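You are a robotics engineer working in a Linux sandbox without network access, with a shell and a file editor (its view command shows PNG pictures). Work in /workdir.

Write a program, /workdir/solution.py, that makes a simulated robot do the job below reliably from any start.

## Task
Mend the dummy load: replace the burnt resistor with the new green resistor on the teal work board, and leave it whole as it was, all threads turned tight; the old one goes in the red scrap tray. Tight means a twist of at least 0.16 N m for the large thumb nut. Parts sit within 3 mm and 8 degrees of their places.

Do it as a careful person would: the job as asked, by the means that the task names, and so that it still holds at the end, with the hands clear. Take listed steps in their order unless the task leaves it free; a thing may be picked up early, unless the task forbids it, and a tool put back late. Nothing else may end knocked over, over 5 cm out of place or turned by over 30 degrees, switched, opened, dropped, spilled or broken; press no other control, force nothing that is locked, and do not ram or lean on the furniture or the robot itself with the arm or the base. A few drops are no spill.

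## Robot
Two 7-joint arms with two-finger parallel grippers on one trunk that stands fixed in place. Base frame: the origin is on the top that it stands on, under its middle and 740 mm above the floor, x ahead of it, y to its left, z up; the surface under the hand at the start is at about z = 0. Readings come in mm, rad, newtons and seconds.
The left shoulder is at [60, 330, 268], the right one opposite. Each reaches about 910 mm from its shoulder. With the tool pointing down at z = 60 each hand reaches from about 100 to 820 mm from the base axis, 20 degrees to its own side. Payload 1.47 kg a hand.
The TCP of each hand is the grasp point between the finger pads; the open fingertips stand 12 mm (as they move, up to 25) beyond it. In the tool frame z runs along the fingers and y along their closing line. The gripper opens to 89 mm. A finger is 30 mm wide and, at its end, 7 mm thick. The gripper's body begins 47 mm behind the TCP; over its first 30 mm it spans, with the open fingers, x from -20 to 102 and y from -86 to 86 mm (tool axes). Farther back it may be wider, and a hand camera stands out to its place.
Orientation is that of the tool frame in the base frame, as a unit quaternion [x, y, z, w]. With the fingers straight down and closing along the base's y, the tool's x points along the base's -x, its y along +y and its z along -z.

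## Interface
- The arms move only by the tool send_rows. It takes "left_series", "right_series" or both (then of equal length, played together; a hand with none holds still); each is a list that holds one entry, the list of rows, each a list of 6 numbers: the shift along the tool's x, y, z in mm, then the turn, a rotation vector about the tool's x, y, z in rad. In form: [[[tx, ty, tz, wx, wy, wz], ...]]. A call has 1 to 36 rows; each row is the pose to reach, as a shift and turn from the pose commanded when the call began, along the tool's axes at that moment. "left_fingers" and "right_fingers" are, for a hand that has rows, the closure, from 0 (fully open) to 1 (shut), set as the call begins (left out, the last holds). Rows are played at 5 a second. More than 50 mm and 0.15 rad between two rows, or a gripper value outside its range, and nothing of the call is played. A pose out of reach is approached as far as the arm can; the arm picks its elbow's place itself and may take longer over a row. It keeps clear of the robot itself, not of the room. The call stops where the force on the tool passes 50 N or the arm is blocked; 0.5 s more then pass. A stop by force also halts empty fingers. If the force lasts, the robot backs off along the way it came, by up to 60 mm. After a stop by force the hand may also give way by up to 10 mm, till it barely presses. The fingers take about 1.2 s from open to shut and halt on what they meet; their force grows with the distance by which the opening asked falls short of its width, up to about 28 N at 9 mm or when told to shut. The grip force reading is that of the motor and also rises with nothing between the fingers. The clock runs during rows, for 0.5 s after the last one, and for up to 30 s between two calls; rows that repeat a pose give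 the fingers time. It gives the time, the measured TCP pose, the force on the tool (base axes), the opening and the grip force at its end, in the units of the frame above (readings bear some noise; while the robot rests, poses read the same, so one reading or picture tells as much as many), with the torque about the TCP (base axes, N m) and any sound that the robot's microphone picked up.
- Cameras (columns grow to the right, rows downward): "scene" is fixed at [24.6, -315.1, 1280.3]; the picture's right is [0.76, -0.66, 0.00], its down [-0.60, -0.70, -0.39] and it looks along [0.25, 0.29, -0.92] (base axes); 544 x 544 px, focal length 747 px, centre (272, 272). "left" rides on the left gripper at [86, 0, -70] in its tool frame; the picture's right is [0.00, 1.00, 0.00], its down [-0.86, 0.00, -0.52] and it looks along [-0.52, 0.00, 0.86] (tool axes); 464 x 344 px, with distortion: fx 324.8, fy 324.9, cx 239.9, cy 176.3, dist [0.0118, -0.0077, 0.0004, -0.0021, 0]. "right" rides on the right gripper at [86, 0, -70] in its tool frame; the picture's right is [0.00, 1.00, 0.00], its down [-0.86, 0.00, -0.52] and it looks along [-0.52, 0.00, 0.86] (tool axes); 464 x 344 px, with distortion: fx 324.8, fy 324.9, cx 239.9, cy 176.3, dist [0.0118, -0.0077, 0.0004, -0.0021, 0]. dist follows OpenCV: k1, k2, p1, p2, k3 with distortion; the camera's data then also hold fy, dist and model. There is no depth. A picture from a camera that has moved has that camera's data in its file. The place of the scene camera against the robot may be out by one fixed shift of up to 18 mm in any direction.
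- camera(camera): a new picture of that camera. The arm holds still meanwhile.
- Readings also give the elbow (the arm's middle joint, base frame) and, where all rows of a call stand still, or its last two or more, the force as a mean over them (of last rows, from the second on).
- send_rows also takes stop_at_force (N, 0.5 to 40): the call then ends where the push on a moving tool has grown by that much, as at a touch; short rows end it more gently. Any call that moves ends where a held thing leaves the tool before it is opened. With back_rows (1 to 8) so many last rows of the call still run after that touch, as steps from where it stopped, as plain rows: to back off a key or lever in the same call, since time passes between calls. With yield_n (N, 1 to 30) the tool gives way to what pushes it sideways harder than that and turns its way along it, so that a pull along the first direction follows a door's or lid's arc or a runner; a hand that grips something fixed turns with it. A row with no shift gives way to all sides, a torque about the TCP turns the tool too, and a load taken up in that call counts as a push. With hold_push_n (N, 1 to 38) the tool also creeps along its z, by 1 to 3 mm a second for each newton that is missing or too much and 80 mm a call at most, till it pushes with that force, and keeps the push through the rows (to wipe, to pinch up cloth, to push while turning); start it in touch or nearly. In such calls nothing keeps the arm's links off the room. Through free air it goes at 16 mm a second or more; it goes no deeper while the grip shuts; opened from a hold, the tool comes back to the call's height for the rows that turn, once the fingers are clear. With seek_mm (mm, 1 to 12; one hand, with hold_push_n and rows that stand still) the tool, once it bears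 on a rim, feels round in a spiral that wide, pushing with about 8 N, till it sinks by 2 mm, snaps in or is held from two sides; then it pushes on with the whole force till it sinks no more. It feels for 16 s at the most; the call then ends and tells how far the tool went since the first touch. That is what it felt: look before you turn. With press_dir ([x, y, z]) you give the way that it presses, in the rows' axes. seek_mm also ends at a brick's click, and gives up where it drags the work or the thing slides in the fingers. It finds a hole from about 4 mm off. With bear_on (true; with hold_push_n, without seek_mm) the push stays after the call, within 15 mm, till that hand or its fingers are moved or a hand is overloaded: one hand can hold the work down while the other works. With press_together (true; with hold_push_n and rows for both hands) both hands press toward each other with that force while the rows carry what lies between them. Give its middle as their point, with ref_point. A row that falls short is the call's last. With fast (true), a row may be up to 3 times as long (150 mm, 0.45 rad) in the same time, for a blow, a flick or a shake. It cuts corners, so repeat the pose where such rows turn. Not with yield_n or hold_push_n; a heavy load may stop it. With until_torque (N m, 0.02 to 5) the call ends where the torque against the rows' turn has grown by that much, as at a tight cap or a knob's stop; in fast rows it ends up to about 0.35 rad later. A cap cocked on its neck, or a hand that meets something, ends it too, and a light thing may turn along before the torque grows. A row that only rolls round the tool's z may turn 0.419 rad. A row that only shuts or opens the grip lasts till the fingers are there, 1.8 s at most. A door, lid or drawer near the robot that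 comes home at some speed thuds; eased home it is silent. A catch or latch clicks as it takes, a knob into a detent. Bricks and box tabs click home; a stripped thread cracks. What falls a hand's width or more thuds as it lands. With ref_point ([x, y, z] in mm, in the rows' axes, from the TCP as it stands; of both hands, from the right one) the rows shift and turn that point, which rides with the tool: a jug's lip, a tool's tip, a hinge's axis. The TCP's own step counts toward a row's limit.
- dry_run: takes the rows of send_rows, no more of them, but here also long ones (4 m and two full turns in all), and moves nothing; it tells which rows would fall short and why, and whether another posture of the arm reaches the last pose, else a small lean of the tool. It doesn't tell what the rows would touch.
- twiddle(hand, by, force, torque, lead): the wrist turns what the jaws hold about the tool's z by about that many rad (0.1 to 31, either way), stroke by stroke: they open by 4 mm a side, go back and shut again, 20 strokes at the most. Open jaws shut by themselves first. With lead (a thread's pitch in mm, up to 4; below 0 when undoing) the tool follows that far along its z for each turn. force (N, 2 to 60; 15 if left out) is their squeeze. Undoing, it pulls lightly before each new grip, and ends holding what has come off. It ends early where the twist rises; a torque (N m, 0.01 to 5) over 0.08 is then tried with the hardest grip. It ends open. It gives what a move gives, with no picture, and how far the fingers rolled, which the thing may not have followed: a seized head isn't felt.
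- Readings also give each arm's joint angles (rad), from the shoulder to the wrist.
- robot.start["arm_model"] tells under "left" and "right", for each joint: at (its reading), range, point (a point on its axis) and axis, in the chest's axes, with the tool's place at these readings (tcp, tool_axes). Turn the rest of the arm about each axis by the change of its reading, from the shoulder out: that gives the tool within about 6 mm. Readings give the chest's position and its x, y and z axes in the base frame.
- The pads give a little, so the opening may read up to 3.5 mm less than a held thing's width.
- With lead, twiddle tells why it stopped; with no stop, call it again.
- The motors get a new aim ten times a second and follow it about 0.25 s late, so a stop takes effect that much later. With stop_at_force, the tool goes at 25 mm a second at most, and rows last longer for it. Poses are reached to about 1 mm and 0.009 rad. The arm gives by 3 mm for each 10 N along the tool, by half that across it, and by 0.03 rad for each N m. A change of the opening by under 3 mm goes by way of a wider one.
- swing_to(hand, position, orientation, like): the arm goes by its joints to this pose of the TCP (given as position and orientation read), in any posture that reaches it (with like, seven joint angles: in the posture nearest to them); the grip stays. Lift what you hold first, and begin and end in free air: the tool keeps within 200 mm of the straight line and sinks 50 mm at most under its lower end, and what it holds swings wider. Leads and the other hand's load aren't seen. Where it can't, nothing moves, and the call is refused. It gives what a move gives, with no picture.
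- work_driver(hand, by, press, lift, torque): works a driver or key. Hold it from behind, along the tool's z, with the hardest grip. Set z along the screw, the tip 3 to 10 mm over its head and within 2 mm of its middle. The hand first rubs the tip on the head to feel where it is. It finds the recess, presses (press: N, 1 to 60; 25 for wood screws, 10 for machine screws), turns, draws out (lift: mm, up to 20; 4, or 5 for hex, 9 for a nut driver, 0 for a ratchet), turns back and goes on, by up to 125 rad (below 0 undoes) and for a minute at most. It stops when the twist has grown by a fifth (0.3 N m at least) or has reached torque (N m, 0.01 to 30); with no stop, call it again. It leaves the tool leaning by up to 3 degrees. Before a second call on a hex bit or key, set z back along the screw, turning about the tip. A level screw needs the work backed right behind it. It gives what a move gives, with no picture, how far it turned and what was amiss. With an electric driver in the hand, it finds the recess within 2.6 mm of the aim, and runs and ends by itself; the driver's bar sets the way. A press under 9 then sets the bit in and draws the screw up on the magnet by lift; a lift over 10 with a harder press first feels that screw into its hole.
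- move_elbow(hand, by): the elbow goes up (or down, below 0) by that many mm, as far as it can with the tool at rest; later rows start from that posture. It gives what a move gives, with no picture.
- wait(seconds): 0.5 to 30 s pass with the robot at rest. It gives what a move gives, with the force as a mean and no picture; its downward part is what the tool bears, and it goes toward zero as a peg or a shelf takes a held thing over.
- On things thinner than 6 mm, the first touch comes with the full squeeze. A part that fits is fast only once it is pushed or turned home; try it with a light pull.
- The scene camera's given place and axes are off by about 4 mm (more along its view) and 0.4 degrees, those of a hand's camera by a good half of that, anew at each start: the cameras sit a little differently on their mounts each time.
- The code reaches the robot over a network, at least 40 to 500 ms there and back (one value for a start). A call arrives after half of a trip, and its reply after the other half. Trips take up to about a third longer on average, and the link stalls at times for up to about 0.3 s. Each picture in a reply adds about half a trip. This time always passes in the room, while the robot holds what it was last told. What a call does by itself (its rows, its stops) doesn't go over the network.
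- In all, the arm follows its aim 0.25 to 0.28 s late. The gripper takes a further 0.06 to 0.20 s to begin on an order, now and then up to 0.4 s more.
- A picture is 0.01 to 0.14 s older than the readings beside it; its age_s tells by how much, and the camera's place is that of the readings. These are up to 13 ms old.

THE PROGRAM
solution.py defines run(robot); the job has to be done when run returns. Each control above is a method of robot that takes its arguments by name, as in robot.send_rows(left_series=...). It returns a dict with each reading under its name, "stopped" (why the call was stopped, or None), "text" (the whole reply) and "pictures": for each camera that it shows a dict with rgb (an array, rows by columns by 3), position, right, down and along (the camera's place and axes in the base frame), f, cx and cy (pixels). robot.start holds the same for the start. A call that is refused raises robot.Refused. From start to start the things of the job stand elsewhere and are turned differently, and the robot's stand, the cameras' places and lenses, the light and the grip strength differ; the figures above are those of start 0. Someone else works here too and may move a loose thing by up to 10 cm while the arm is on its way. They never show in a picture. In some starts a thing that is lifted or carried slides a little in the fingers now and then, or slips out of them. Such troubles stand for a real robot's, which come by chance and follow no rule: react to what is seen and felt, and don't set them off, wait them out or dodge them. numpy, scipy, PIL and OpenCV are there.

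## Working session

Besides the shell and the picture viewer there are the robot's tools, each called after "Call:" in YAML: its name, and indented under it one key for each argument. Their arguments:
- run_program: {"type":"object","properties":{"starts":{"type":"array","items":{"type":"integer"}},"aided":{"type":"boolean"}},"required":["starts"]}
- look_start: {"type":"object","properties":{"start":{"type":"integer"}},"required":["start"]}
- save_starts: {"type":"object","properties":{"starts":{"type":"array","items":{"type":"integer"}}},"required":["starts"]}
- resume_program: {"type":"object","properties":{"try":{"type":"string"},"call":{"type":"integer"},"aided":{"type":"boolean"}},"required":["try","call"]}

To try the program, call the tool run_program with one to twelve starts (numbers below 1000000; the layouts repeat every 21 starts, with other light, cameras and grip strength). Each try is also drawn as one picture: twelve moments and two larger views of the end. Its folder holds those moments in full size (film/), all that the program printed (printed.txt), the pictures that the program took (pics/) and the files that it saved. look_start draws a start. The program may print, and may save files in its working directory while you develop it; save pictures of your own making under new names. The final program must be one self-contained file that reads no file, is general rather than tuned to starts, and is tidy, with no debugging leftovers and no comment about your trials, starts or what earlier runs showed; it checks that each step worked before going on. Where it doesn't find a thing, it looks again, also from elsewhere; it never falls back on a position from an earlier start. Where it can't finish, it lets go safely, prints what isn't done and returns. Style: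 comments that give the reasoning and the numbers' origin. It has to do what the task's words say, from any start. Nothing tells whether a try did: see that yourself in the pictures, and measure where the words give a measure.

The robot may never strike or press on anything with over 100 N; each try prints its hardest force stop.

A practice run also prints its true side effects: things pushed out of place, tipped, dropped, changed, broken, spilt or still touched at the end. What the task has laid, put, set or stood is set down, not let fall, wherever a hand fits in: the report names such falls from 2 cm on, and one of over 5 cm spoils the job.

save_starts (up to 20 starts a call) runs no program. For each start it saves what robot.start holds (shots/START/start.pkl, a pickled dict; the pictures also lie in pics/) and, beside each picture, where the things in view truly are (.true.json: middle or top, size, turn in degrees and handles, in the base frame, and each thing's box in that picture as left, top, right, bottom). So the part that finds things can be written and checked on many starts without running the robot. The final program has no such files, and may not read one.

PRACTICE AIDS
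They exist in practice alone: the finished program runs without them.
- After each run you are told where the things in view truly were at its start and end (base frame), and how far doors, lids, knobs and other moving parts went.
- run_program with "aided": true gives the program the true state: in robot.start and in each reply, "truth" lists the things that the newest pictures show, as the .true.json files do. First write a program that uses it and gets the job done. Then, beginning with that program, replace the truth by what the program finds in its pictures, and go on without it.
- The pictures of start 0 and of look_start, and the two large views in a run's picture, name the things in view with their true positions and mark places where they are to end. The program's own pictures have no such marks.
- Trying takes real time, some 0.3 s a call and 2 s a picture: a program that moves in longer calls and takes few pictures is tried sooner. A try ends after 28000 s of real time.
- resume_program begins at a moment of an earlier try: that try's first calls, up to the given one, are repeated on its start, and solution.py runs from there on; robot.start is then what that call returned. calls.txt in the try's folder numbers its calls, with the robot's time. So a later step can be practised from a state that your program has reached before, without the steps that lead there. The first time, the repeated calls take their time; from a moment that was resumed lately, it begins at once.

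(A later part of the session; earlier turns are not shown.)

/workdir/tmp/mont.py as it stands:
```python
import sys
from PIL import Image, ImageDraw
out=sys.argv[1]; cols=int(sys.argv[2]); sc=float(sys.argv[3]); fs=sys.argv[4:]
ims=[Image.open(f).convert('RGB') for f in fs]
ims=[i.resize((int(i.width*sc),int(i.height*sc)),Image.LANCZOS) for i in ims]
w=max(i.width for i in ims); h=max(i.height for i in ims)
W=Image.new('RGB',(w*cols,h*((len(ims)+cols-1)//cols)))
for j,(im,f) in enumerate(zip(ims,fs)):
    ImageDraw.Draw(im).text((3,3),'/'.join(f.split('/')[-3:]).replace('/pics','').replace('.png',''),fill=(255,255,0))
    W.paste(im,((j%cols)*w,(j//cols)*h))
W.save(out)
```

Call:
run_program:
  starts: [0]
  aided: true

```text
start 0: the program ran to its end; ended at 269 s after 157 calls; force stops 0; side effects: none; picture: runs/004_start0/film.png
truly, at the start (base frame, mm): green resistor middle [233.0, -31.0, 41.0], turned -142.0 degrees; vented cover middle [364.0, 86.0, 68.0], turned -90.0 degrees; large thumb nut middle [364.0, 129.0, 110.0], turned -90.0 degrees; large thumb nut middle [364.0, 43.0, 110.0], turned -90.0 degrees; red scrap tray top [439.0, -119.0, 13.0], turned 90.0 degrees; red scrap tray middle [439.0, -119.0, 22.0], turned -90.0 degrees; dummy load base middle [364.0, 78.0, 64.0], turned -90.0 degrees; teal work board middle [374.0, 86.0, 12.0], turned -90.0 degrees; green t-shirt middle [328.0, -368.0, 42.0], its own corners (two of the hem, then the upper outer ends) [[292.0, -247.0, 2.0], [195.0, -401.0, 11.0], [265.0, -426.0, 11.0], [342.0, -315.0, 1.0]], the middle of its top edge [277.0, -473.0, 8.0], 12% lying open; dummy load leaflet middle [661.0, 74.0, 133.0], turned -87.0 degrees
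truly, at the end (base frame, mm): green resistor middle [364.0, 148.0, 65.0], turned -90.0 degrees; green resistor middle [364.0, 110.0, 65.0], turned -90.0 degrees; green resistor middle [233.0, -31.0, 41.0], turned -142.0 degrees; green resistor middle [364.0, 24.0, 65.0], turned -90.0 degrees; vented cover middle [250.0, 270.0, 44.0], turned -90.0 degrees; large thumb nut middle [329.0, 289.0, 16.0], turned -86.0 degrees; large thumb nut middle [421.0, 291.0, 16.0], turned -67.0 degrees; burnt resistor middle [364.0, 62.0, 65.0], turned -90.0 degrees; red scrap tray top [439.0, -119.0, 13.0], turned 90.0 degrees; dummy load base middle [364.0, 78.0, 64.0], turned -90.0 degrees; teal work board middle [374.0, 86.0, 12.0], turned -90.0 degrees; red scrap tray middle [439.0, -119.0, 22.0], turned -90.0 degrees; dummy load leaflet middle [661.0, 74.0, 133.0], turned -87.0 degrees
 angles: [0.339, -0.826, -0.068, 3.152, -0.061, 0.813, -1.237]
>> 419 send_rows {} err [-0.1 -0.6  0.1] [-1.41 -1.41  1.42] yaw 89.9 time_s: 256.8 | position: [249.9, 269.4, 200.1] | wrist_force: [-0.6, 0.0, 0.4] | wrist_torque: [0.0, -0.02, -0.02] | width: 80.2 | gripper_force: 0.0 | joint angles: [0.361, -1.051, -0.051, 2.878, -0.038, 1.311, -1.227]
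>> 422 send_rows {'left_fingers': 0} err [ 0.6 -0.3 -1. ] [8. 2. 4.] yaw 0.2 time_s: 260.2 | position: [364.6, 85.7, 219.0] | wrist_force: [0.1, -0.4, 0.7] | wrist_torque: [-0.04, 0.0, 0.02] | width: 88.1 | gripper_force: 0.0 | joint angles: [0.873, -0.253, -0.183, 2.327, -0.056, 1.07, -2.414]
    T {'name': 'green resistor', 'centre': [364.0, 148.0, 65.0], 'yaw': -90.0, 'tilt': 0, 'foot_top_z': [33.0, 97.0]}
    T {'name': 'green resistor', 'centre': [364.0, 110.0, 65.0], 'yaw': -90.0, 'tilt': 0, 'foot_top_z': [33.0, 97.0]}
    T {'name': 'green resistor', 'centre': [233.0, -31.0, 41.0], 'yaw': -142.0, 'tilt': 0, 'foot_top_z': [9.0, 73.0]}
    T {'name': 'green resistor', 'centre': [364.0, 24.0, 65.0], 'yaw': -90.0, 'tilt': 0, 'foot_top_z': [33.0, 97.0]}
    T {'name': 'burnt resistor', 'centre': [364.0, 62.0, 65.0], 'yaw': -90.0, 'tilt': 0, 'foot_top_z': [33.0, 97.0]}
    T {'name': 'dummy load base', 'centre': [364.0, 78.0, 64.0], 'yaw': -90.0, 'tilt': 0, 'foot_top_z': [9.0, 119.0]}
>> 424 send_rows {} err [ 0.7 -1.2 -0.3] [8. 2. 4.] yaw 0.2 time_s: 261.4 | position: [364.7, 84.8, 169.7] | wrist_force: [-0.7, -0.3, -0.4] | wrist_torque: [-0.02, 0.04, 0.01] | width: 88.1 | gripper_force: 0.1 | joint angles: [0.871, -0.185, -0.185, 2.414, -0.047, 0.916, -2.421]
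>> 426 send_rows {} err [ 0.3 -1.5 -0.8] [ 0.    2.86 -0.  ] yaw -0.0 time_s: 263.3 | position: [400.3, 84.5, 199.2] | wrist_force: [-0.2, -0.2, 0.7] | wrist_torque: [-0.01, 0.01, 0.01] | width: 88.1 | gripper_force: 0.2 | joint angles: [0.749, 0.258, -0.297, 1.81, 0.298, 1.588, -2.77]
>> 429 send_rows {} err [-0.6 -1.3 -2. ] [-0.6   0.93  3.95] yaw 0.2 time_s: 265.5 | position: [339.4, 84.7, 148.0] | wrist_force: [0.1, 0.2, 0.6] | wrist_torque: [-0.02, 0.02, 0.02] | width: 88.1 | gripper_force: 0.1 | joint angles: [0.803, -0.339, -0.003, 2.697, -0.382, 0.607, -2.042]
>> 433 send_rows {} err [-0.3 -0.5 -0.4] [ 0.   -2.83 -0.  ] yaw 90.0 time_s: 268.9 | position: [363.7, 85.5, 199.6] | wrist_force: [-1.0, 0.2, 0.6] | wrist_torque: [-0.04, -0.02, 0.0] | width: 88.1 | gripper_force: 0.0 | joint angles: [0.625, -0.234, 0.052, 2.372, 0.014, 1.002, -0.902]
```

```bash
cd /workdir; D=$(ls -d runs/* | tail -1); echo $D; head -90 $D/printed.txt | cut -c1-420 | sed "s/'name': //; s/large thumb //; s/| joint angles.*//; s/'foot_top_z.*//; s/wrist_//g; s/gripper_//"
```

```text
runs/004_start0
>> 2 swing_to {'hand': 'right', 'position': [550.5986159365859, -279.7838501039723, 626.2221406111316], 'orientation': [0.2746571343684918, 0.9325875931761534, 0.04770000835473336, 0.22927832169081347], 'like': [0.8, 0.1, -0.75, 0.9, 0, 1.7, -2.5]} err [ 0.1  0.  -0.1] [0. 0. 0.] yaw -0.0 time_s: 2.1 | position: [348.5, 178.7, 373.7] | force: [0.1, 0.7, -0.1] | torque: [0.02, 0.0, 0.04] | width: 88.9 | gr
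>> 3 send_rows {} err [ 1.9  0.7 -0.8] [ 1.82  2.17 -4.26] yaw 9.8 time_s: 3.7 | position: [365.9, 129.7, 229.2] | force: [-0.3, 0.3, -0.2] | torque: [-0.02, 0.01, -0.02] | width: 88.9 | force: 0.1 
>> 4 wait {'seconds': 0.5} err [ 1.9  0.7 -0.7] [ 0.    0.   -6.26] yaw 9.6 time_s: 4.8 | position: [365.9, 129.7, 229.3] | force: [-0.5, 0.0, 0.4] | mean force: [0.17, -0.05, 0.16] | torque: [0.03, 0.01, -0.01] | width: 88.9 | force: 0.0 
>> 5 wait {'seconds': 1} err [ 1.9  0.7 -0.7] [ 0.    0.   -4.26] yaw 9.8 time_s: 6.3 | position: [365.9, 129.7, 229.3] | force: [-0.1, 0.1, 0.0] | mean force: [-0.02, 0.06, 0.09] | torque: [0.01, -0.01, -0.02] | width: 88.9 | force: 0.0 
>> 6 send_rows {'left_fingers': 0.55} err [ 1.5  0.6 -0.6] [3.64 4.33 1.72] yaw 10.1 time_s: 7.5 | position: [365.5, 129.6, 159.4] | force: [-0.4, -0.2, -0.2] | torque: [-0.01, -0.01, -0.05] | width: 40.2 | force: 0.1 
>> 7 wait {'seconds': 0.5} err [ 1.5  0.6 -0.4] [3.81 2.34 1.72] yaw 10.1 time_s: 8.5 | position: [365.5, 129.6, 159.6] | force: [-0.4, -0.3, -0.3] | mean force: [-0.14, 0.02, 0.37] | torque: [-0.01, 0.03, -0.03] | width: 40.2 | force: 0.1 
>> 8 send_rows {'stop_at_force': 8} err [ 0.9  0.8 -0.2] [3.81 2.34 1.72] yaw 10.1 time_s: 10.7 | position: [364.9, 129.8, 129.3] | force: [-0.2, 0.2, -0.4] | mean force: [-0.18, 0.14, -0.11] | torque: [-0.01, 0.01, 0.0] | width: 40.2 | force: 0.1 
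>> 9 wait {'seconds': 0.5} err [ 0.9  0.8 -0.1] [3.81 2.34 1.72] yaw 10.1 time_s: 11.7 | position: [364.9, 129.8, 129.4] | force: [-1.0, 0.2, 0.2] | mean force: [-0.13, -0.35, 0.01] | torque: [-0.02, -0.01, 0.0] | width: 40.2 | force: 0.1 
>> 12 send_rows {'left_fingers': 1.0} err [1.3 0.1 0.1] [1.82 2.17 1.72] yaw 10.1 time_s: 13.1 | position: [365.3, 129.1, 129.6] | force: [1.2, -2.2, -0.1] | mean force: [0.24, -1.72, -0.16] | torque: [-0.05, 0.01, 0.01] | width: 25.4 | force: 28.3 
    T {'nut', 'centre': [364.0, 129.0, 110.0], 'yaw': -90.0, 'tilt': 0, 
    T {'nut', 'centre': [364.0, 43.0, 110.0], 'yaw': -90.0, 'tilt': 0, 
>> 14 send_rows {} err [1.3 0.1 0.1] [ 1.76  2.21 -0.13] yaw 12.9 time_s: 14.0 | position: [365.3, 129.1, 129.6] | force: [0.1, 0.2, 1.0] | torque: [0.01, 0.0, -0.02] | width: 25.4 | force: 28.5 
    T {'nut', 'centre': [364.0, 129.0, 110.0], 'yaw': -87.0, 'tilt': 0, 
    T {'nut', 'centre': [364.0, 43.0, 110.0], 'yaw': -90.0, 'tilt': 0, 
    T {'dummy load base', 'centre': [364.0, 78.0, 64.0], 'yaw': -90.0, 'tilt': 0, 
>> 15 send_rows {} err [1.3 0.2 0.1] [1.71 2.25 0.21] yaw 15.7 time_s: 15.0 | position: [365.3, 129.2, 129.6] | force: [0.1, 0.3, 0.5] | torque: [-0.04, 0.05, -0.04] | width: 25.4 | force: 27.9 
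    T {'nut', 'centre': [364.0, 129.0, 110.0], 'yaw': -84.0, 'tilt': 0, 
    T {'nut', 'centre': [364.0, 43.0, 110.0], 'yaw': -90.0, 'tilt': 0, 
    T {'dummy load base', 'centre': [364.0, 78.0, 64.0], 'yaw': -90.0, 'tilt': 0, 
>> 17 send_rows {} err [1.3 0.3 0.1] [-0.32  1.97 -5.09] yaw 18.3 time_s: 16.0 | position: [365.3, 129.3, 129.6] | force: [2.4, -0.5, -0.2] | torque: [0.0, 0.05, 0.03] | width: 25.4 | force: 27.8 
    T {'nut', 'centre': [364.0, 129.0, 110.0], 'yaw': -82.0, 'tilt': 0, 
    T {'nut', 'centre': [364.0, 43.0, 110.0], 'yaw': -90.0, 'tilt': 0, 
    T {'dummy load base', 'centre': [364.0, 78.0, 64.0], 'yaw': -90.0, 'tilt': 0, 
>> 19 send_rows {} err [1.2 0.3 0.1] [ 0.    0.   -0.15] yaw 21.5 time_s: 16.9 | position: [365.2, 129.3, 129.6] | force: [1.6, 2.1, 0.0] | torque: [-0.01, -0.03, -0.02] | width: 25.4 | force: 27.4 
    T {'nut', 'centre': [364.0, 129.0, 110.0], 'yaw': -79.0, 'tilt': 0, 
    T {'nut', 'centre': [364.0, 43.0, 110.0], 'yaw': -90.0, 'tilt': 0, 
    T {'dummy load base', 'centre': [364.0, 78.0, 64.0], 'yaw': -90.0, 'tilt': 0, 
>> 22 send_rows {} err [1.1 0.4 0.1] [-1.53 -2.38 -1.51] yaw 24.2 time_s: 17.9 | position: [365.1, 129.4, 129.6] | force: [3.4, 0.0, -0.1] | torque: [0.01, -0.03, -0.01] | width: 25.4 | force: 27.9 
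    T {'nut', 'centre': [364.0, 129.0, 110.0], 'yaw': -76.0, 'tilt': 0, 
    T {'nut', 'centre': [364.0, 43.0, 110.0], 'yaw': -90.0, 'tilt': 0, 
    T {'dummy load base', 'centre': [364.0, 78.0, 64.0], 'yaw': -90.0, 'tilt': 0, 
>> 24 send_rows {} err [1.1 0.4 0.1] [-1.47 -2.41 -2.04] yaw 27.1 time_s: 18.9 | position: [365.1, 129.4, 129.6] | force: [2.9, 2.1, -0.9] | torque: [-0.04, -0.03, 0.01] | width: 25.4 | force: 27.4 
    T {'nut', 'centre': [364.0, 129.0, 110.0], 'yaw': -73.0, 'tilt': 0, 
    T {'nut', 'centre': [364.0, 43.0, 110.0], 'yaw': -90.0, 'tilt': 0, 
    T {'dummy load base', 'centre': [364.0, 78.0, 64.0], 'yaw': -90.0, 'tilt': 0, 
>> 25 send_rows {'left_fingers': 0.55} err [ 0.3 -0.3  0. ] [-1.47 -2.41 -2.04] yaw 27.1 time_s: 20.0 | position: [364.3, 128.7, 129.5] | force: [-0.9, -0.5, 0.1] | mean force: [0.41, 0.27, 0.15] | torque: [0.02, 0.01, 0.02] | width: 40.4 | force: 0.1 
>> 26 send_rows {} err [ 0.3 -0.3 -0.2] [-1.82 -2.17 -2.27] yaw 9.9 time_s: 20.8 | position: [364.3, 128.7, 129.3] | force: [0.7, 0.2, -0.4] | torque: [-0.06, -0.01, 0.01] | width: 40.4 | force: 0.1 
>> 28 send_rows {'left_fingers': 1.0} err [ 0.3  0.1 -0.2] [-1.82 -2.17 -0.28] yaw 10.0 time_s: 22.1 | position: [364.3, 129.1, 129.3] | force: [-0.2, 2.0, 1.2] | mean force: [-0.03, 0.64, 0.19] | torque: [0.0, -0.01, 0.0] | width: 25.6 | force: 28.1 
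>> 36 send_rows {} err [ 0.1  -0.2  -0.25] [-1.52  1.29 -0.79] yaw -80.8 time_s: 25.1 | position: [364.1, 128.8, 130.0] | force: [0.0, -0.1, 0.0] | torque: [-0.01, 0.01, 0.01] | width: 25.6 | force: 28.2 
    T {'nut', 'centre': [364.0, 129.0, 111.0], 'yaw': -164.0, 'tilt': 0, 
    T {'nut', 'centre': [364.0, 43.0, 110.0], 'yaw': -90.0, 'tilt': 0, 
    T {'dummy load base', 'centre': [364.0, 78.0, 64.0], 'yaw': -90.0, 'tilt': 0, 
>> 37 send_rows {'left_fingers': 0.6} err [ 0.2  -0.2  -0.25] [-1.52  1.29 -0.79] yaw -80.8 time_s: 26.3 | position: [364.2, 128.8, 130.0] | force: [-0.4, 0.3, -0.3] | mean force: [0.02, 0.21, -0.15] | torque: [0.0, 0.02, 0.0] | width: 35.4 | force: 0.2 
>> 40 send_rows {} err [-0.5  -0.1   0.25] [ 3.81  2.34 -4.26] yaw 9.8 time_s: 29.3 | position: [363.5, 128.9, 130.5] | force: [0.5, 1.0, 0.2] | torque: [0.0, -0.03, 0.01] | width: 35.4 | force: 0.1 
>> 43 send_rows {'left_fingers': 1.0} err [-0.6  -0.3  -0.45] [ 1.82  2.17 -2.27] yaw 9.9 time_s: 30.7 | position: [363.4, 128.7, 129.8] | force: [-0.2, 0.6, -0.3] | mean force: [0.06, 0.08, 0.51] | torque: [-0.04, 0.01, 0.0] | width: 25.7 | force: 27.9 
>> 52 send_rows {} err [ 0.1  0.6 -0.8] [2.82 0.23 6.37] yaw -80.3 time_s: 33.8 | position: [364.1, 129.6, 130.2] | force: [-0.8, 1.5, 0.0] | torque: [-0.02, -0.03, -0.01] | width: 25.7 | force: 27.7 
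    T {'nut', 'centre': [364.0, 129.0, 112.0], 'yaw': 106.0, 'tilt': 0, 
    T {'nut', 'centre': [364.0, 43.0, 110.0], 'yaw': -90.0, 'tilt': 0, 
    T {'dummy load base', 'centre': [364.0, 78.0, 64.0], 'yaw': -90.0, 'tilt': 0, 
>> 54 send_rows {'left_fingers': 0.6} err [ 0.7 -0.2  0.1] [ 0.    0.   -3.61] yaw -80.9 time_s: 34.8 | position: [364.7, 128.8, 131.1] | force: [0.8, 0.3, -0.6] | mean force: [0.04, 0.33, -1.12] | torque: [0.02, 0.0, 0.02] | width: 35.4 | force: 0.0 
>> 57 send_rows {} err [-0.3 -0.4  0.2] [-3.99 -0.35 -4.26] yaw 9.8 time_s: 37.8 | position: [363.7, 128.6, 131.2] | force: [0.6, -0.3, 0.3] | torque: [0.05, 0.0, 0.01] | width: 35.4 | force: 0.1 
>> 60 send_rows {'left_fingers': 1.0} err [-0.3  0.   0.1] [-2.17  1.82 -2.27] yaw 9.9 time_s: 39.1 | position: [363.7, 129.0, 131.1] | force: [-0.4, 2.1, 1.1] | mean force: [-0.08, 0.97, 0.11] | torque: [0.02, -0.01, -0.01] | width: 25.5 | force: 27.9 
>> 69 send_rows {} err [-0.1   0.4  -0.15] [2.82 0.23 9.19] yaw -80.2 time_s: 42.1 | position: [363.9, 129.4, 131.6] | force: [1.5, 2.1, 0.6] | torque: [-0.04, 0.02, -0.04] | width: 25.5 | force: 27.9 
    T {'nut', 'centre': [364.0, 129.0, 112.0], 'yaw': 16.0, 'tilt': 0, 
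    T {'nut', 'centre': [364.0, 43.0, 110.0], 'yaw': -90.0, 'tilt': 0, 
    T {'dummy load base', 'centre': [364.0, 78.0, 64.0], 'yaw': -90.0, 'tilt': 0, 
>> 70 send_rows {'left_fingers': 0.6} err [-0.6  -0.4   0.15] [2.82 0.23 2.03] yaw -80.6 time_s: 43.2 | position: [363.4, 128.6, 131.9] | force: [0.4, -0.1, -0.1] | mean force: [0.61, 0.79, -0.12] | torque: [-0.01, 0.04, -0.02] | width: 35.6 | force: 0.0 
>> 73 send_rows {} err [ 0.7  -0.1   0.35] [-6.15  1.47 -0.28] yaw 10.0 time_s: 46.2 | position: [364.7, 128.9, 132.1] | force: [-0.1, -0.7, 0.3] | torque: [0.01, -0.04, -0.02] | width: 35.6 | force: 0.1 
>> 75 send_rows {'left_fingers': 1.0} err [0.6  0.2  0.35] [ 0.17 -1.99 -0.28] yaw 10.0 time_s: 47.4 | position: [364.6, 129.2, 132.1] | force: [0.0, 0.5, 0.1] | mean force: [-0.18, 0.29, 0.19] | torque: [0.05, 0.05, -0.01] | width: 25.8 | force: 27.9 
>> 84 send_rows {} err [ 0.  -0.6  0.3] [-6.94 -1.98  0.73] yaw -80.7 time_s: 50.3 | position: [364.0, 128.4, 132.8] | force: [0.8, -4.4, 0.5] | torque: [0.0, 0.04, -0.01] | width: 25.8 | force: 27.9 
    T {'nut', 'centre': [364.0, 129.0, 113.0], 'yaw': -75.0, 'tilt': 0, 
    T {'nut', 'centre': [364.0, 43.0, 110.0], 'yaw': -90.0, 'tilt': 0, 
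    T {'dummy load base', 'centre': [364.0, 78.0, 64.0], 'yaw': -90.0, 'tilt': 0, 
>> 86 send_rows {'left_fingers': 0.6} err [0.  0.8 0.2] [-0.46  5.64 -0.79] yaw -80.8 time_s: 51.5 | position: [364.0, 129.8, 132.7] | force: [-0.1, -0.7, 0.7] | mean force: [-0.21, -1.08, -0.44] | torque: [0.0, -0.04, -0.01] | width: 35.6 | force: 0.0 
>> 88 send_rows {} err [0.4 0.3 0.3] [-3.81 -2.34 -6.26] yaw 9.6 time_s: 54.5 | position: [364.4, 129.3, 132.8] | force: [-0.6, -0.1, -0.4] | torque: [-0.04, 0.01, 0.03] | width: 35.6 | force: 0.0 
>> 91 send_rows {'left_fingers': 1.0} err [0.6 0.1 0.4] [-3.81 -2.34 -6.26] yaw 9.6 time_s: 55.6 | position: [364.6, 129.1, 132.9] | force: [-0.1, -1.2, 0.0] | mean force: [0.45, -0.36, -0.17] | torque: [0.01, -0.01, -0.01] | width: 25.6 | force: 28.0 
>> 99 send_rows {} err [ 0.1  -0.5   0.35] [-0.23  2.82  2.03] yaw -80.6 time_s: 58.6 | position: [364.1, 128.5, 133.6] | force: [-1.5, -1.7, 0.7] | torque: [0.01, 0.02, -0.03] | width: 25.6 | force: 27.8 
    T {'nut', 'centre': [364.0, 129.0, 114.0], 'yaw': -165.0, 'tilt': 0, 
    T {'nut', 'centre': [364.0, 43.0, 110.0], 'yaw': -90.0, 'tilt': 0, 
    T {'dummy load base', 'centre': [364.0, 78.0, 64.0], 'yaw': -90.0, 'tilt': 0, 
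>> 100 send_rows {'left_fingers': 0.6} err [ 0.4  -0.4  -0.05] [-0.23  2.82  2.03] yaw -80.6 time_s: 59.7 | position: [364.4, 128.6, 133.2] | force: [-0.1, 0.3, -0.5] | mean force: [-0.74, -0.74, -0.02] | torque: [0.0, -0.02, 0.02] | width: 35.5 | force: 0.0 
>> 104 send_rows {} err [-0.5   0.1  -0.05] [ 0.17 -1.99 -0.28] yaw 10.0 time_s: 62.7 | position: [363.5, 129.1, 133.2] | force: [-0.4, 0.2, 0.7] | torque: [0.01, -0.02, 0.03] | width: 35.5 | force: 0.0 
>> 107 send_rows {'left_fingers': 1.0} err [-0.2  -0.1  -0.05] [ 2.17 -1.82 -2.27] yaw 9.9 time_s: 64.1 | position: [363.8, 128.9, 133.2] | force: [0.1, -0.5, 0.1] | mean force: [0.55, -0.62, -0.14] | torque: [-0.02, -0.05, 0.01] | width: 25.7 | force: 28.0 
>> 117 send_rows {} err [ 0.   0.1 -0.3] [ 0.23 -2.82  2.03] yaw -80.6 time_s: 67.8 | position: [364.0, 129.1, 133.7] | force: [0.1, -0.5, -2.1] | torque: [0.02, -0.02, 0.04] | width: 25.7 | force: 27.3 
    T {'nut', 'centre': [364.0, 129.0, 115.0], 'yaw': 104.0, 'tilt': 0, 
    T {'nut', 'centre': [364.0, 43.0, 110.0], 'yaw': -90.0, 'tilt': 0, 
    T {'dummy load base', 'centre': [364.0, 78.0, 64.0], 'yaw': -90.0, 'tilt': 0, 
>> 120 send_rows {'left_fingers': 0.6} err [0.3 0.  0. ] [ 0.23 -2.82  2.03] yaw -80.6 time_s: 69.7 | position: [364.3, 129.0, 134.0] | force: [-1.6, 0.0, 0.3] | mean force: [0.13, -0.08, -0.89] | torque: [-0.03, 0.01, -0.05] | width: 35.6 | force: 0.0 
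>> 123 send_rows {} err [-0.2 -0.4  0.2] [-3.81 -2.34 -2.27] yaw 9.9 time_s: 72.7 | position: [363.8, 128.6, 134.2] | force: [0.3, 0.5, 0.7] | torque: [0.02, 0.01, 0.0] | width: 35.6 | force: 0.0 
>> 125 send_rows {'left_fingers': 1.0} err [-0.4 -0.1  0.6] [-1.82 -2.17 -0.28] yaw 10.0 time_s: 74.0 | position: [363.6, 128.9, 134.6] | force: [0.2, 1.5, 0.5] | mean force: [-0.16, 0.58, 0.34] | torque: [0.04, 0.01, -0.02] | width: 26.2 | force: 27.9 
>> 132 send_rows {} err [0.2  0.2  0.45] [-0.23  2.82  0.73] yaw -80.7 time_s: 77.0 | position: [364.2, 129.2, 135.2] | force: [-2.1, 2.3, 2.1] | torque: [-0.02, -0.03, -0.04] | width: 26.2 | force: 27.8 
    T {'nut', 'centre': [364.0, 129.0, 115.0], 'yaw': 14.0, 'tilt': 0, 
    T {'nut', 'centre': [364.0, 43.0, 110.0], 'yaw': -90.0, 'tilt': 0, 
    T {'dummy load base', 'centre': [364.0, 78.0, 64.0], 'yaw': -90.0, 'tilt': 0, 
>> 134 send_rows {'left_fingers': 0.6} err [ 0.7  -0.3   0.45] [-0.23  2.82  2.03] yaw -80.6 time_s: 78.2 | position: [364.7, 128.7, 135.2] | force: [-0.1, 0.1, 0.3] | mean force: [-0.8, 0.7, 0.46] | torque: [0.02, 0.0, -0.01] | width: 36.2 | force: 0.0 
>> 137 send_rows {} err [ 0.5  -0.1   1.15] [-3.99 -0.35 -2.27] yaw 9.9 time_s: 81.1 | position: [364.5, 128.9, 135.9] | force: [0.9, -0.2, 0.4] | torque: [0.03, -0.02, -0.03] | width: 36.2 | force: 0.1 
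>> 140 send_rows {'left_fingers': 1.0} err [0.5  0.1  1.05] [-1.99 -0.17 -2.27] yaw 9.9 time_s: 82.5 | position: [364.5, 129.1, 135.8] | force: [0.6, 1.1, 0.8] | mean force: [0.03, 0.67, 0.21] | torque: [0.02, 0.0, -0.03] | width: 26.1 | force: 27.8 
>> 147 send_rows {} err [ 0.  -0.5  1.1] [-4.34  1.07  0.73] yaw -80.7 time_s: 85.5 | position: [364.0, 128.5, 136.6] | force: [-0.4, -0.4, 0.7] | torque: [0.03, 0.0, 0.01] | width: 26.1 | force: 28.0 
    T {'nut', 'centre': [364.0, 129.0, 116.0], 'yaw': -76.0, 'tilt': 0, 
    T {'nut', 'centre': [364.0, 43.0, 110.0], 'yaw': -90.0, 'tilt': 0, 
```

```bash
cd /workdir; D=runs/004_start0; cat > tmp/pl.sh <<'E'
sed "s/'name': //; s/large thumb //; s/| joint angles.*//; s/'foot_top_z.*//; s/wrist_//g; s/gripper_/g/; s/send_rows //; s/left_//g; s/position/p/; s/time_s: /t/; s/'centre': //; s/\.0,/,/g; s/\.0]/]/g"
E
tail -n +91 $D/printed.txt | bash tmp/pl.sh | awk 'NR<=32' | cut -c1-260; echo ...; tail -n 62 $D/printed.txt | head -50| bash tmp/pl.sh | cut -c1-300; P=$D/pics; python3 tmp/mont.py tmp/m.png 3 1.15 $(ls $P/*_left.png | tail -n 12)
```

```text
    T {'dummy load base', [364, 78, 64], 'yaw': -90, 'tilt': 0, 
>> 149 {'fingers': 0.6} err [ 0.  -0.5  1. ] [-4.34  1.07 -0.79] yaw -80.8 t86.4 | p: [364, 128.5, 136.5] | force: [0.1, -0.3, 0.4] | mean force: [0.11, -0.14, -0.05] | torque: [0, 0.02, -0.03] | width: 36.1 | gforce: 0.0 
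>> 152 {} err [0.6 0.  0.5] [-0.17  1.99 -4.26] yaw 9.8 t89.4 | p: [364.6, 129, 136] | force: [-0.3, 0.1, -0.4] | torque: [-0.02, -0.01, -0.01] | width: 36.1 | gforce: 0.0 
>> 154 {'fingers': 1.0} err [0.6 0.  0.5] [-0.17  1.99 -4.26] yaw 9.8 t90.7 | p: [364.6, 129, 136] | force: [0, -0.3, -0.2] | mean force: [0.14, 0.04, 0.19] | torque: [0, -0.02, -0.02] | width: 26.2 | gforce: 27.8 
>> 161 {} err [ 0.1  -0.3   0.15] [-2.59 -3.05  2.03] yaw -80.6 t93.7 | p: [364.1, 128.7, 136.4] | force: [0.5, -3.3, 0.1] | torque: [-0.06, -0.02, 0] | width: 26.2 | gforce: 27.9 
    T {'nut', [364, 129, 116], 'yaw': -167, 'tilt': 0, 
    T {'nut', [364, 43, 110], 'yaw': -90, 'tilt': 0, 
    T {'dummy load base', [364, 78, 64], 'yaw': -90, 'tilt': 0, 
>> 164 {'fingers': 0.6} err [ 0.2  -0.3   0.05] [1.07 4.34 2.03] yaw -80.6 t94.9 | p: [364.2, 128.7, 136.3] | force: [0.4, 0.4, -0.1] | mean force: [0.27, -0.45, 0.07] | torque: [0.02, 0.01, -0.01] | width: 36.0 | gforce: 0.0 
>> 166 {} err [ 0.2  -0.1   0.35] [-3.81 -2.34 -6.26] yaw 9.6 t97.8 | p: [364.2, 128.9, 136.6] | force: [-0.2, -0.1, -0.4] | torque: [0.03, -0.02, -0.01] | width: 36.0 | gforce: 0.1 
>> 168 {'fingers': 1.0} err [ 0.2  -0.2   0.35] [-3.81 -2.34  3.71] yaw 10.2 t99.0 | p: [364.2, 128.8, 136.6] | force: [-0.1, -0.3, -0.5] | mean force: [0.14, -0.06, 0.27] | torque: [-0.01, -0.01, 0.02] | width: 25.9 | gforce: 27.7 
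>> 177 {} err [-0.2 -0.1  1. ] [ 3.05 -2.59  2.03] yaw -80.6 t102.0 | p: [363.8, 128.9, 138] | force: [0.4, 0.1, -0.1] | torque: [0.04, -0.05, 0.01] | width: 25.9 | gforce: 28.1 
    T {'nut', [364, 129, 117], 'yaw': 103, 'tilt': 0, 
    T {'nut', [364, 43, 110], 'yaw': -90, 'tilt': 0, 
    T {'dummy load base', [364, 78, 64], 'yaw': -90, 'tilt': 0, 
>> 180 {'stop_at_force': 5} err [-0.6 -0.8  0.8] [ 4.35 -1.07 -2.09] yaw -80.8 t103.7 | p: [363.4, 128.2, 162.8] | force: [-0.2, 0.1, -0.3] | torque: [0, 0.03, 0.01] | width: 25.9 | gforce: 27.9 
    T {'nut', [363, 128, 142], 'yaw': 103, 'tilt': 0, 
    T {'nut', [364, 43, 110], 'yaw': -90, 'tilt': 0, 
    T {'dummy load base', [364, 78, 64], 'yaw': -90, 'tilt': 0, 
>> 184 {} err [0.3 0.4 1. ] [ 1.48 -1.34  2.32] yaw 96.1 t106.0 | p: [364.3, 129.4, 163] | force: [-0.9, 0.8, -1] | torque: [-0.01, -0.02, 0.03] | width: 25.9 | gforce: 28.1 
>> 188 {} err [ 0.1 -0.6  0. ] [ 0.    5.66 -2.83] yaw 89.8 t107.7 | p: [330.1, 289.4, 170] | force: [-1.2, -0.2, -0.8] | torque: [0.01, 0.02, -0.01] | width: 25.9 | gforce: 28.0 
>> 190 {} err [-0.6  0.5  0.7] [ 0.    5.66 -2.83] yaw 89.8 t109.1 | p: [329.4, 290.5, 60.7] | force: [0.1, -0.3, -0.4] | torque: [0.02, 0.02, 0] | width: 25.9 | gforce: 28.0 
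>> 193 {'stop_at_force': 3} err [0. 0. 0.] [0. 0. 0.] yaw 89.8 t110.9 | p: [329.4, 288.6, 35.8] | force: [-0.4, 0.2, -0.2] | torque: [0.03, -0.03, 0.01] | width: 25.9 | gforce: 28.1 
    T {'nut', [329, 289, 16], 'yaw': -86, 'tilt': 0, 
    T {'nut', [364, 43, 110], 'yaw': -90, 'tilt': 0, 
>> 195 {'fingers': 0.55} err [ 0.   0.1 -0.1] [0. 0. 0.] yaw 89.8 t112.1 | p: [329.4, 288.7, 35.7] | force: [-0.9, 0.4, 0.7] | mean force: [-0.15, 0.13, 0.03] | torque: [0.02, -0.01, 0.04] | width: 39.6 | gforce: 0.1 
>> 197 {} err [ 0.7 -0.2 -0.3] [-0.   -5.66  1.42] yaw 89.9 t113.2 | p: [330.7, 289.8, 99.7] | force: [-0.8, 0.3, 1.2] | torque: [-0.01, -0.01, 0] | width: 39.6 | gforce: 0.0 
    T {'nut', [329, 289, 16], 'yaw': -86, 'tilt': 0, 
    T {'nut', [364, 43, 110], 'yaw': -90, 'tilt': 0, 
    T {'dummy load base', [364, 78, 64], 'yaw': -90, 'tilt': 0, 
>> 199 {} err [-1.   1.7  1.7] [-2.83 -5.65  1.42] yaw 89.9 t114.9 | p: [329, 291.7, 231.7] | force: [1.3, 0.6, -0.8] | torque: [0, -0.01, 0.02] | width: 39.6 | gforce: 0.0 
>> 202 {} err [-1.1 -0.3 -0.1] [ 0.87 -9.96 -0.28] yaw 10.0 t117.8 | p: [362.9, 42.7, 229.9] | force: [0.5, 0.7, 0.2] | torque: [0.03, 0.03, 0.01] | width: 39.6 | gforce: 0.0 
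...
>> 341 {'fingers': 0.6} err [ 0.5 -0.3  2.1] [-3.89 -4.57  3.55] yaw -80.5 t202.1 | p: [364.5, 42.7, 137.6] | force: [0.1, -0.1, 0.4] | mean force: [0.06, -0.14, -0.31] | torque: [-0.01, 0.06, -0.01] | width: 36.1 | gforce: 0.0 
>> 343 {} err [1.  1.5 1.5] [-3.46 -6.33 -2.27] yaw 9.9 t205.0 | p: [365, 44.5, 137] | force: [-0.2, 0.4, 0.7] | torque: [0.03, -0.02, -0.01] | width: 36.1 | gforce: 0.1 
>> 345 {'fingers': 1.0} err [0.9 1.1 1.5] [-3.46 -6.33 -2.27] yaw 9.9 t206.4 | p: [364.9, 44.1, 137] | force: [0.5, -0.9, 1] | mean force: [0.26, -1.1, -0.06] | torque: [0.01, 0.01, 0.01] | width: 25.6 | gforce: 27.9 
>> 351 {} err [0.3  0.   1.45] [ -1.9  -11.51   3.55] yaw -80.5 t209.3 | p: [364.3, 43, 137.7] | force: [0, -3.6, -0.2] | torque: [-0.1, -0.02, -0.01] | width: 25.6 | gforce: 28.4 
    T {'nut', [329, 289, 16], 'yaw': -86, 'tilt': 0, 
    T {'nut', [364, 44, 117], 'yaw': -160, 'tilt': 1, 
    T {'dummy load base', [364, 78, 64], 'yaw': -90, 'tilt': 0, 
>> 354 {'fingers': 0.6} err [1.3  2.   1.35] [ 0.46 -5.64  2.03] yaw -80.6 t210.3 | p: [365.3, 45, 137.6] | force: [0.3, -0.1, -0.2] | mean force: [-0.18, -1.11, -0.18] | torque: [-0.01, -0.01, 0.02] | width: 35.6 | gforce: 0.1 
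>> 356 {} err [0.7  2.1  1.05] [-5.63 -4.51  1.72] yaw 10.1 t213.3 | p: [364.7, 45.1, 137.3] | force: [-0.9, 0.5, -0.2] | torque: [0.03, 0.01, 0.01] | width: 35.6 | gforce: 0.1 
>> 358 {'fingers': 1.0} err [1.   1.4  1.85] [-5.45 -6.5   3.71] yaw 10.2 t214.6 | p: [365, 44.4, 138.1] | force: [1.9, -2.8, 1.1] | mean force: [0.86, -1.51, 0.3] | torque: [-0.09, -0.05, -0.01] | width: 24.6 | gforce: 28.2 
>> 366 {} err [ 0.6 -0.2  1.5] [-2.36 -5.87  2.03] yaw -80.6 t217.7 | p: [364.6, 42.8, 138.5] | force: [-1.7, -1.9, 0.1] | torque: [-0.09, 0.05, -0.01] | width: 24.2 | gforce: 28.0 
    T {'nut', [329, 289, 16], 'yaw': -86, 'tilt': 0, 
    T {'nut', [365, 44, 117], 'yaw': 121, 'tilt': 0, 
    T {'dummy load base', [364, 78, 64], 'yaw': -90, 'tilt': 0, 
>> 368 {'stop_at_force': 5} err [0.9 0.3 1.6] [-2.13 -8.69  0.73] yaw -80.7 t219.5 | p: [364.9, 43.3, 163.6] | force: [0.2, 0.5, -0.5] | torque: [0.02, -0.04, 0.01] | width: 24.2 | gforce: 27.7 
    T {'nut', [329, 289, 16], 'yaw': -86, 'tilt': 0, 
    T {'nut', [365, 44, 142], 'yaw': 121, 'tilt': 0, 
    T {'dummy load base', [364, 78, 64], 'yaw': -90, 'tilt': 0, 
>> 373 {} err [1.2 1.6 1.6] [-2.68 -2.97  6.63] yaw 96.3 t221.7 | p: [365.2, 44.6, 163.6] | force: [0, -1, -1.1] | torque: [0.01, 0.01, -0.01] | width: 24.2 | gforce: 28.2 
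>> 377 {} err [-0.9  1.9  1.1] [ 4.24 -7.07  1.41] yaw 90.1 t223.9 | p: [419.1, 291.9, 171.1] | force: [-0.5, -0.4, -0.7] | torque: [0.03, 0.02, -0.02] | width: 24.2 | gforce: 28.2 
>> 379 {} err [1.9 3.  2. ] [ 1.41 -7.07  2.83] yaw 90.2 t225.2 | p: [421.9, 293, 62] | force: [0.3, -0.7, -0.9] | torque: [0, -0.01, 0.03] | width: 24.2 | gforce: 27.4 
>> 381 {'stop_at_force': 3} err [0. 0. 0.] [0. 0. 0.] yaw 90.2 t227.1 | p: [421.1, 291.9, 37.9] | force: [-1, 0.7, 0.4] | torque: [0.02, 0.02, 0] | width: 24.2 | gforce: 28.3 
    T {'nut', [329, 289, 16], 'yaw': -86, 'tilt': 0, 
    T {'nut', [421, 291, 16], 'yaw': -68, 'tilt': 1, 
>> 383 {'fingers': 0.55} err [0. 0. 1.] [0. 0. 0.] yaw 90.2 t228.5 | p: [421.1, 291.9, 38.9] | force: [0, 1, -0.1] | mean force: [-0.2, 0.03, 0.27] | torque: [-0.01, 0, 0.03] | width: 40.5 | gforce: 0.0 
>> 384 {} err [0.  0.7 0. ] [0. 0. 0.] yaw 90.2 t229.7 | p: [420, 290.7, 100] | force: [-0.8, 0.1, -0.3] | torque: [0.02, 0, -0.01] | width: 40.5 | gforce: 0.1 
    T {'nut', [329, 289, 16], 'yaw': -86, 'tilt': 0, 
    T {'nut', [421, 291, 16], 'yaw': -67, 'tilt': 0, 
    T {'dummy load base', [364, 78, 64], 'yaw': -90, 'tilt': 0, 
>> 385 {} err [ 3.6  0.4 -2.3] [-1.41 -1.42 -0.01] yaw 90.2 t231.3 | p: [423.6, 290.4, 227.7] | force: [0.2, 0, -0.1] | torque: [0.02, -0.01, 0] | width: 40.5 | gforce: 0.1 
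>> 387 {'fingers': 0.1} err [1.5 0.2 2.1] [-1.41 -1.41  1.41] yaw 90.1 t233.2 | p: [365.5, 86.2, 232.1] | force: [-0.6, -0.2, -0.2] | torque: [-0.01, 0.01, 0.02] | width: 80.4 | gforce: 0.1 
>> 391 {'stop_at_force': 8} err [ 0.2  1.6 -1. ] [-4.24 -1.41  0.  ] yaw 90.0 t239.1 | p: [364.2, 87.6, 104] | force: [1.2, -0.3, 0.2] | torque: [-0.03, 0.01, -0.07] | width: 80.4 | gforce: 0.1 
>> 395 {'fingers': 1.0} err [ 0.2  1.6 -0.9] [-4.24 -1.41  1.41] yaw 90.1 t241.2 | p: [364.2, 87.6, 104.1] | force: [1, 0.2, -0.9] | mean force: [0.03, -0.04, 0.36] | torque: [0.02, 0, 0.02] | width: 45.9 | gforce: 27.1 
>> 399 {} err [ 0.  -0.1  1.2] [-4.24 -1.41  0.  ] yaw 90.0 t242.9 | p: [364, 85.9, 126.2] | force: [-0.6, -0.3, -1.4] | torque: [0.03, 0.02, -0.03] | width: 45.9 | gforce: 27.8 
    T {'green resistor', [233, -31, 41], 'yaw': -142, 'tilt': 0, 
    T {'vented cover', [364, 85, 90], 'yaw': -90, 'tilt': 0, 
    T {'burnt resistor', [364, 62, 65], 'yaw': -90, 'tilt': 0, 
    T {'dummy load base', [364, 78, 64], 'yaw': -90, 'tilt': 0, 
>> 401 wait {'seconds': 1} err [0. 0. 1.] [-4.24 -1.41  1.41] yaw 90.1 t244.4 | p: [364, 86, 126] | force: [-0.3, 0.3, -1.4] | mean force: [-0.08, 0.02, -1.66] | torque: [0.04, 0.01, -0.01] | width: 45.9 | gforce: 27.5 
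>> 406 {} err [-0.2  0.   0.8] [-4.24 -1.41  1.41] yaw 90.1 t247.2 | p: [363.8, 86, 220.8] | force: [-0.4, -0.8, -1.9] | torque: [0, 0.02, 0.02] | width: 45.9 | gforce: 27.6 
    T {'green resistor', [233, -31, 41], 'yaw': -142, 'tilt': 0, 
    T {'vented cover', [364, 85, 185], 'yaw': -90, 'tilt': 0, 
    T {'burnt resistor', [364, 62, 65], 'yaw': -90, 'tilt': 0, 
    T {'dummy load base', [364, 78, 64], 'yaw': -90, 'tilt': 0, 
>> 408 wait {'seconds': 1} err [-0.4  0.1  0.5] [-4.24 -1.41  0.  ] yaw 90.0 t248.8 | p: [363.6, 86.1, 220.5] | force: [-0.3, 0.4, -2.2] | mean force: [0.11, -0.06, -1.93] | torque: [0, 0.02, 0.01] | width: 45.9 | gforce: 27.6 
>> 410 {} err [-0.8  1.9 -1.7] [-4.24  1.41  0.  ] yaw 90.0 t250.7 | p: [249.2, 271.9, 218.3] | force: [0, -0.4, -2.4] | torque: [0.02, 0, -0.01] | width: 45.9 | gforce: 27.6 
>> 413 {} err [-2.3  1.1  0.9] [-5.66  2.83  0.  ] yaw 90.0 t252.3 | p: [247.7, 271.1, 95.9] | force: [-1, -0.5, -1.3] | torque: [-0.01, 0.02, 0.01] | width: 45.9 | gforce: 27.2 
>> 416 {'stop_at_force': 5} err [0. 0. 0.] [0. 0. 0.] yaw 89.8 t253.8 | p: [250.1, 271.1, 79.9] | force: [-0.2, -0.5, -0.2] | torque: [-0.06, -0.05, 0.08] | width: 45.9 | gforce: 27.5 
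    T {'vented cover', [250, 270, 44], 'yaw': -90, 'tilt': 0, 
>> 417 {'fingers': 0.1} err [0.1 0.  0. ] [0. 0. 0.] yaw 89.8 t255.2 | p: [250.2, 271.1, 79.9] | force: [-0.3, -0.4, -0.1] | mean force: [-0.06, 0, -0.09] | torque: [0, -0.02, -0.02] | width: 80.2 | gforce: 0.0 
```

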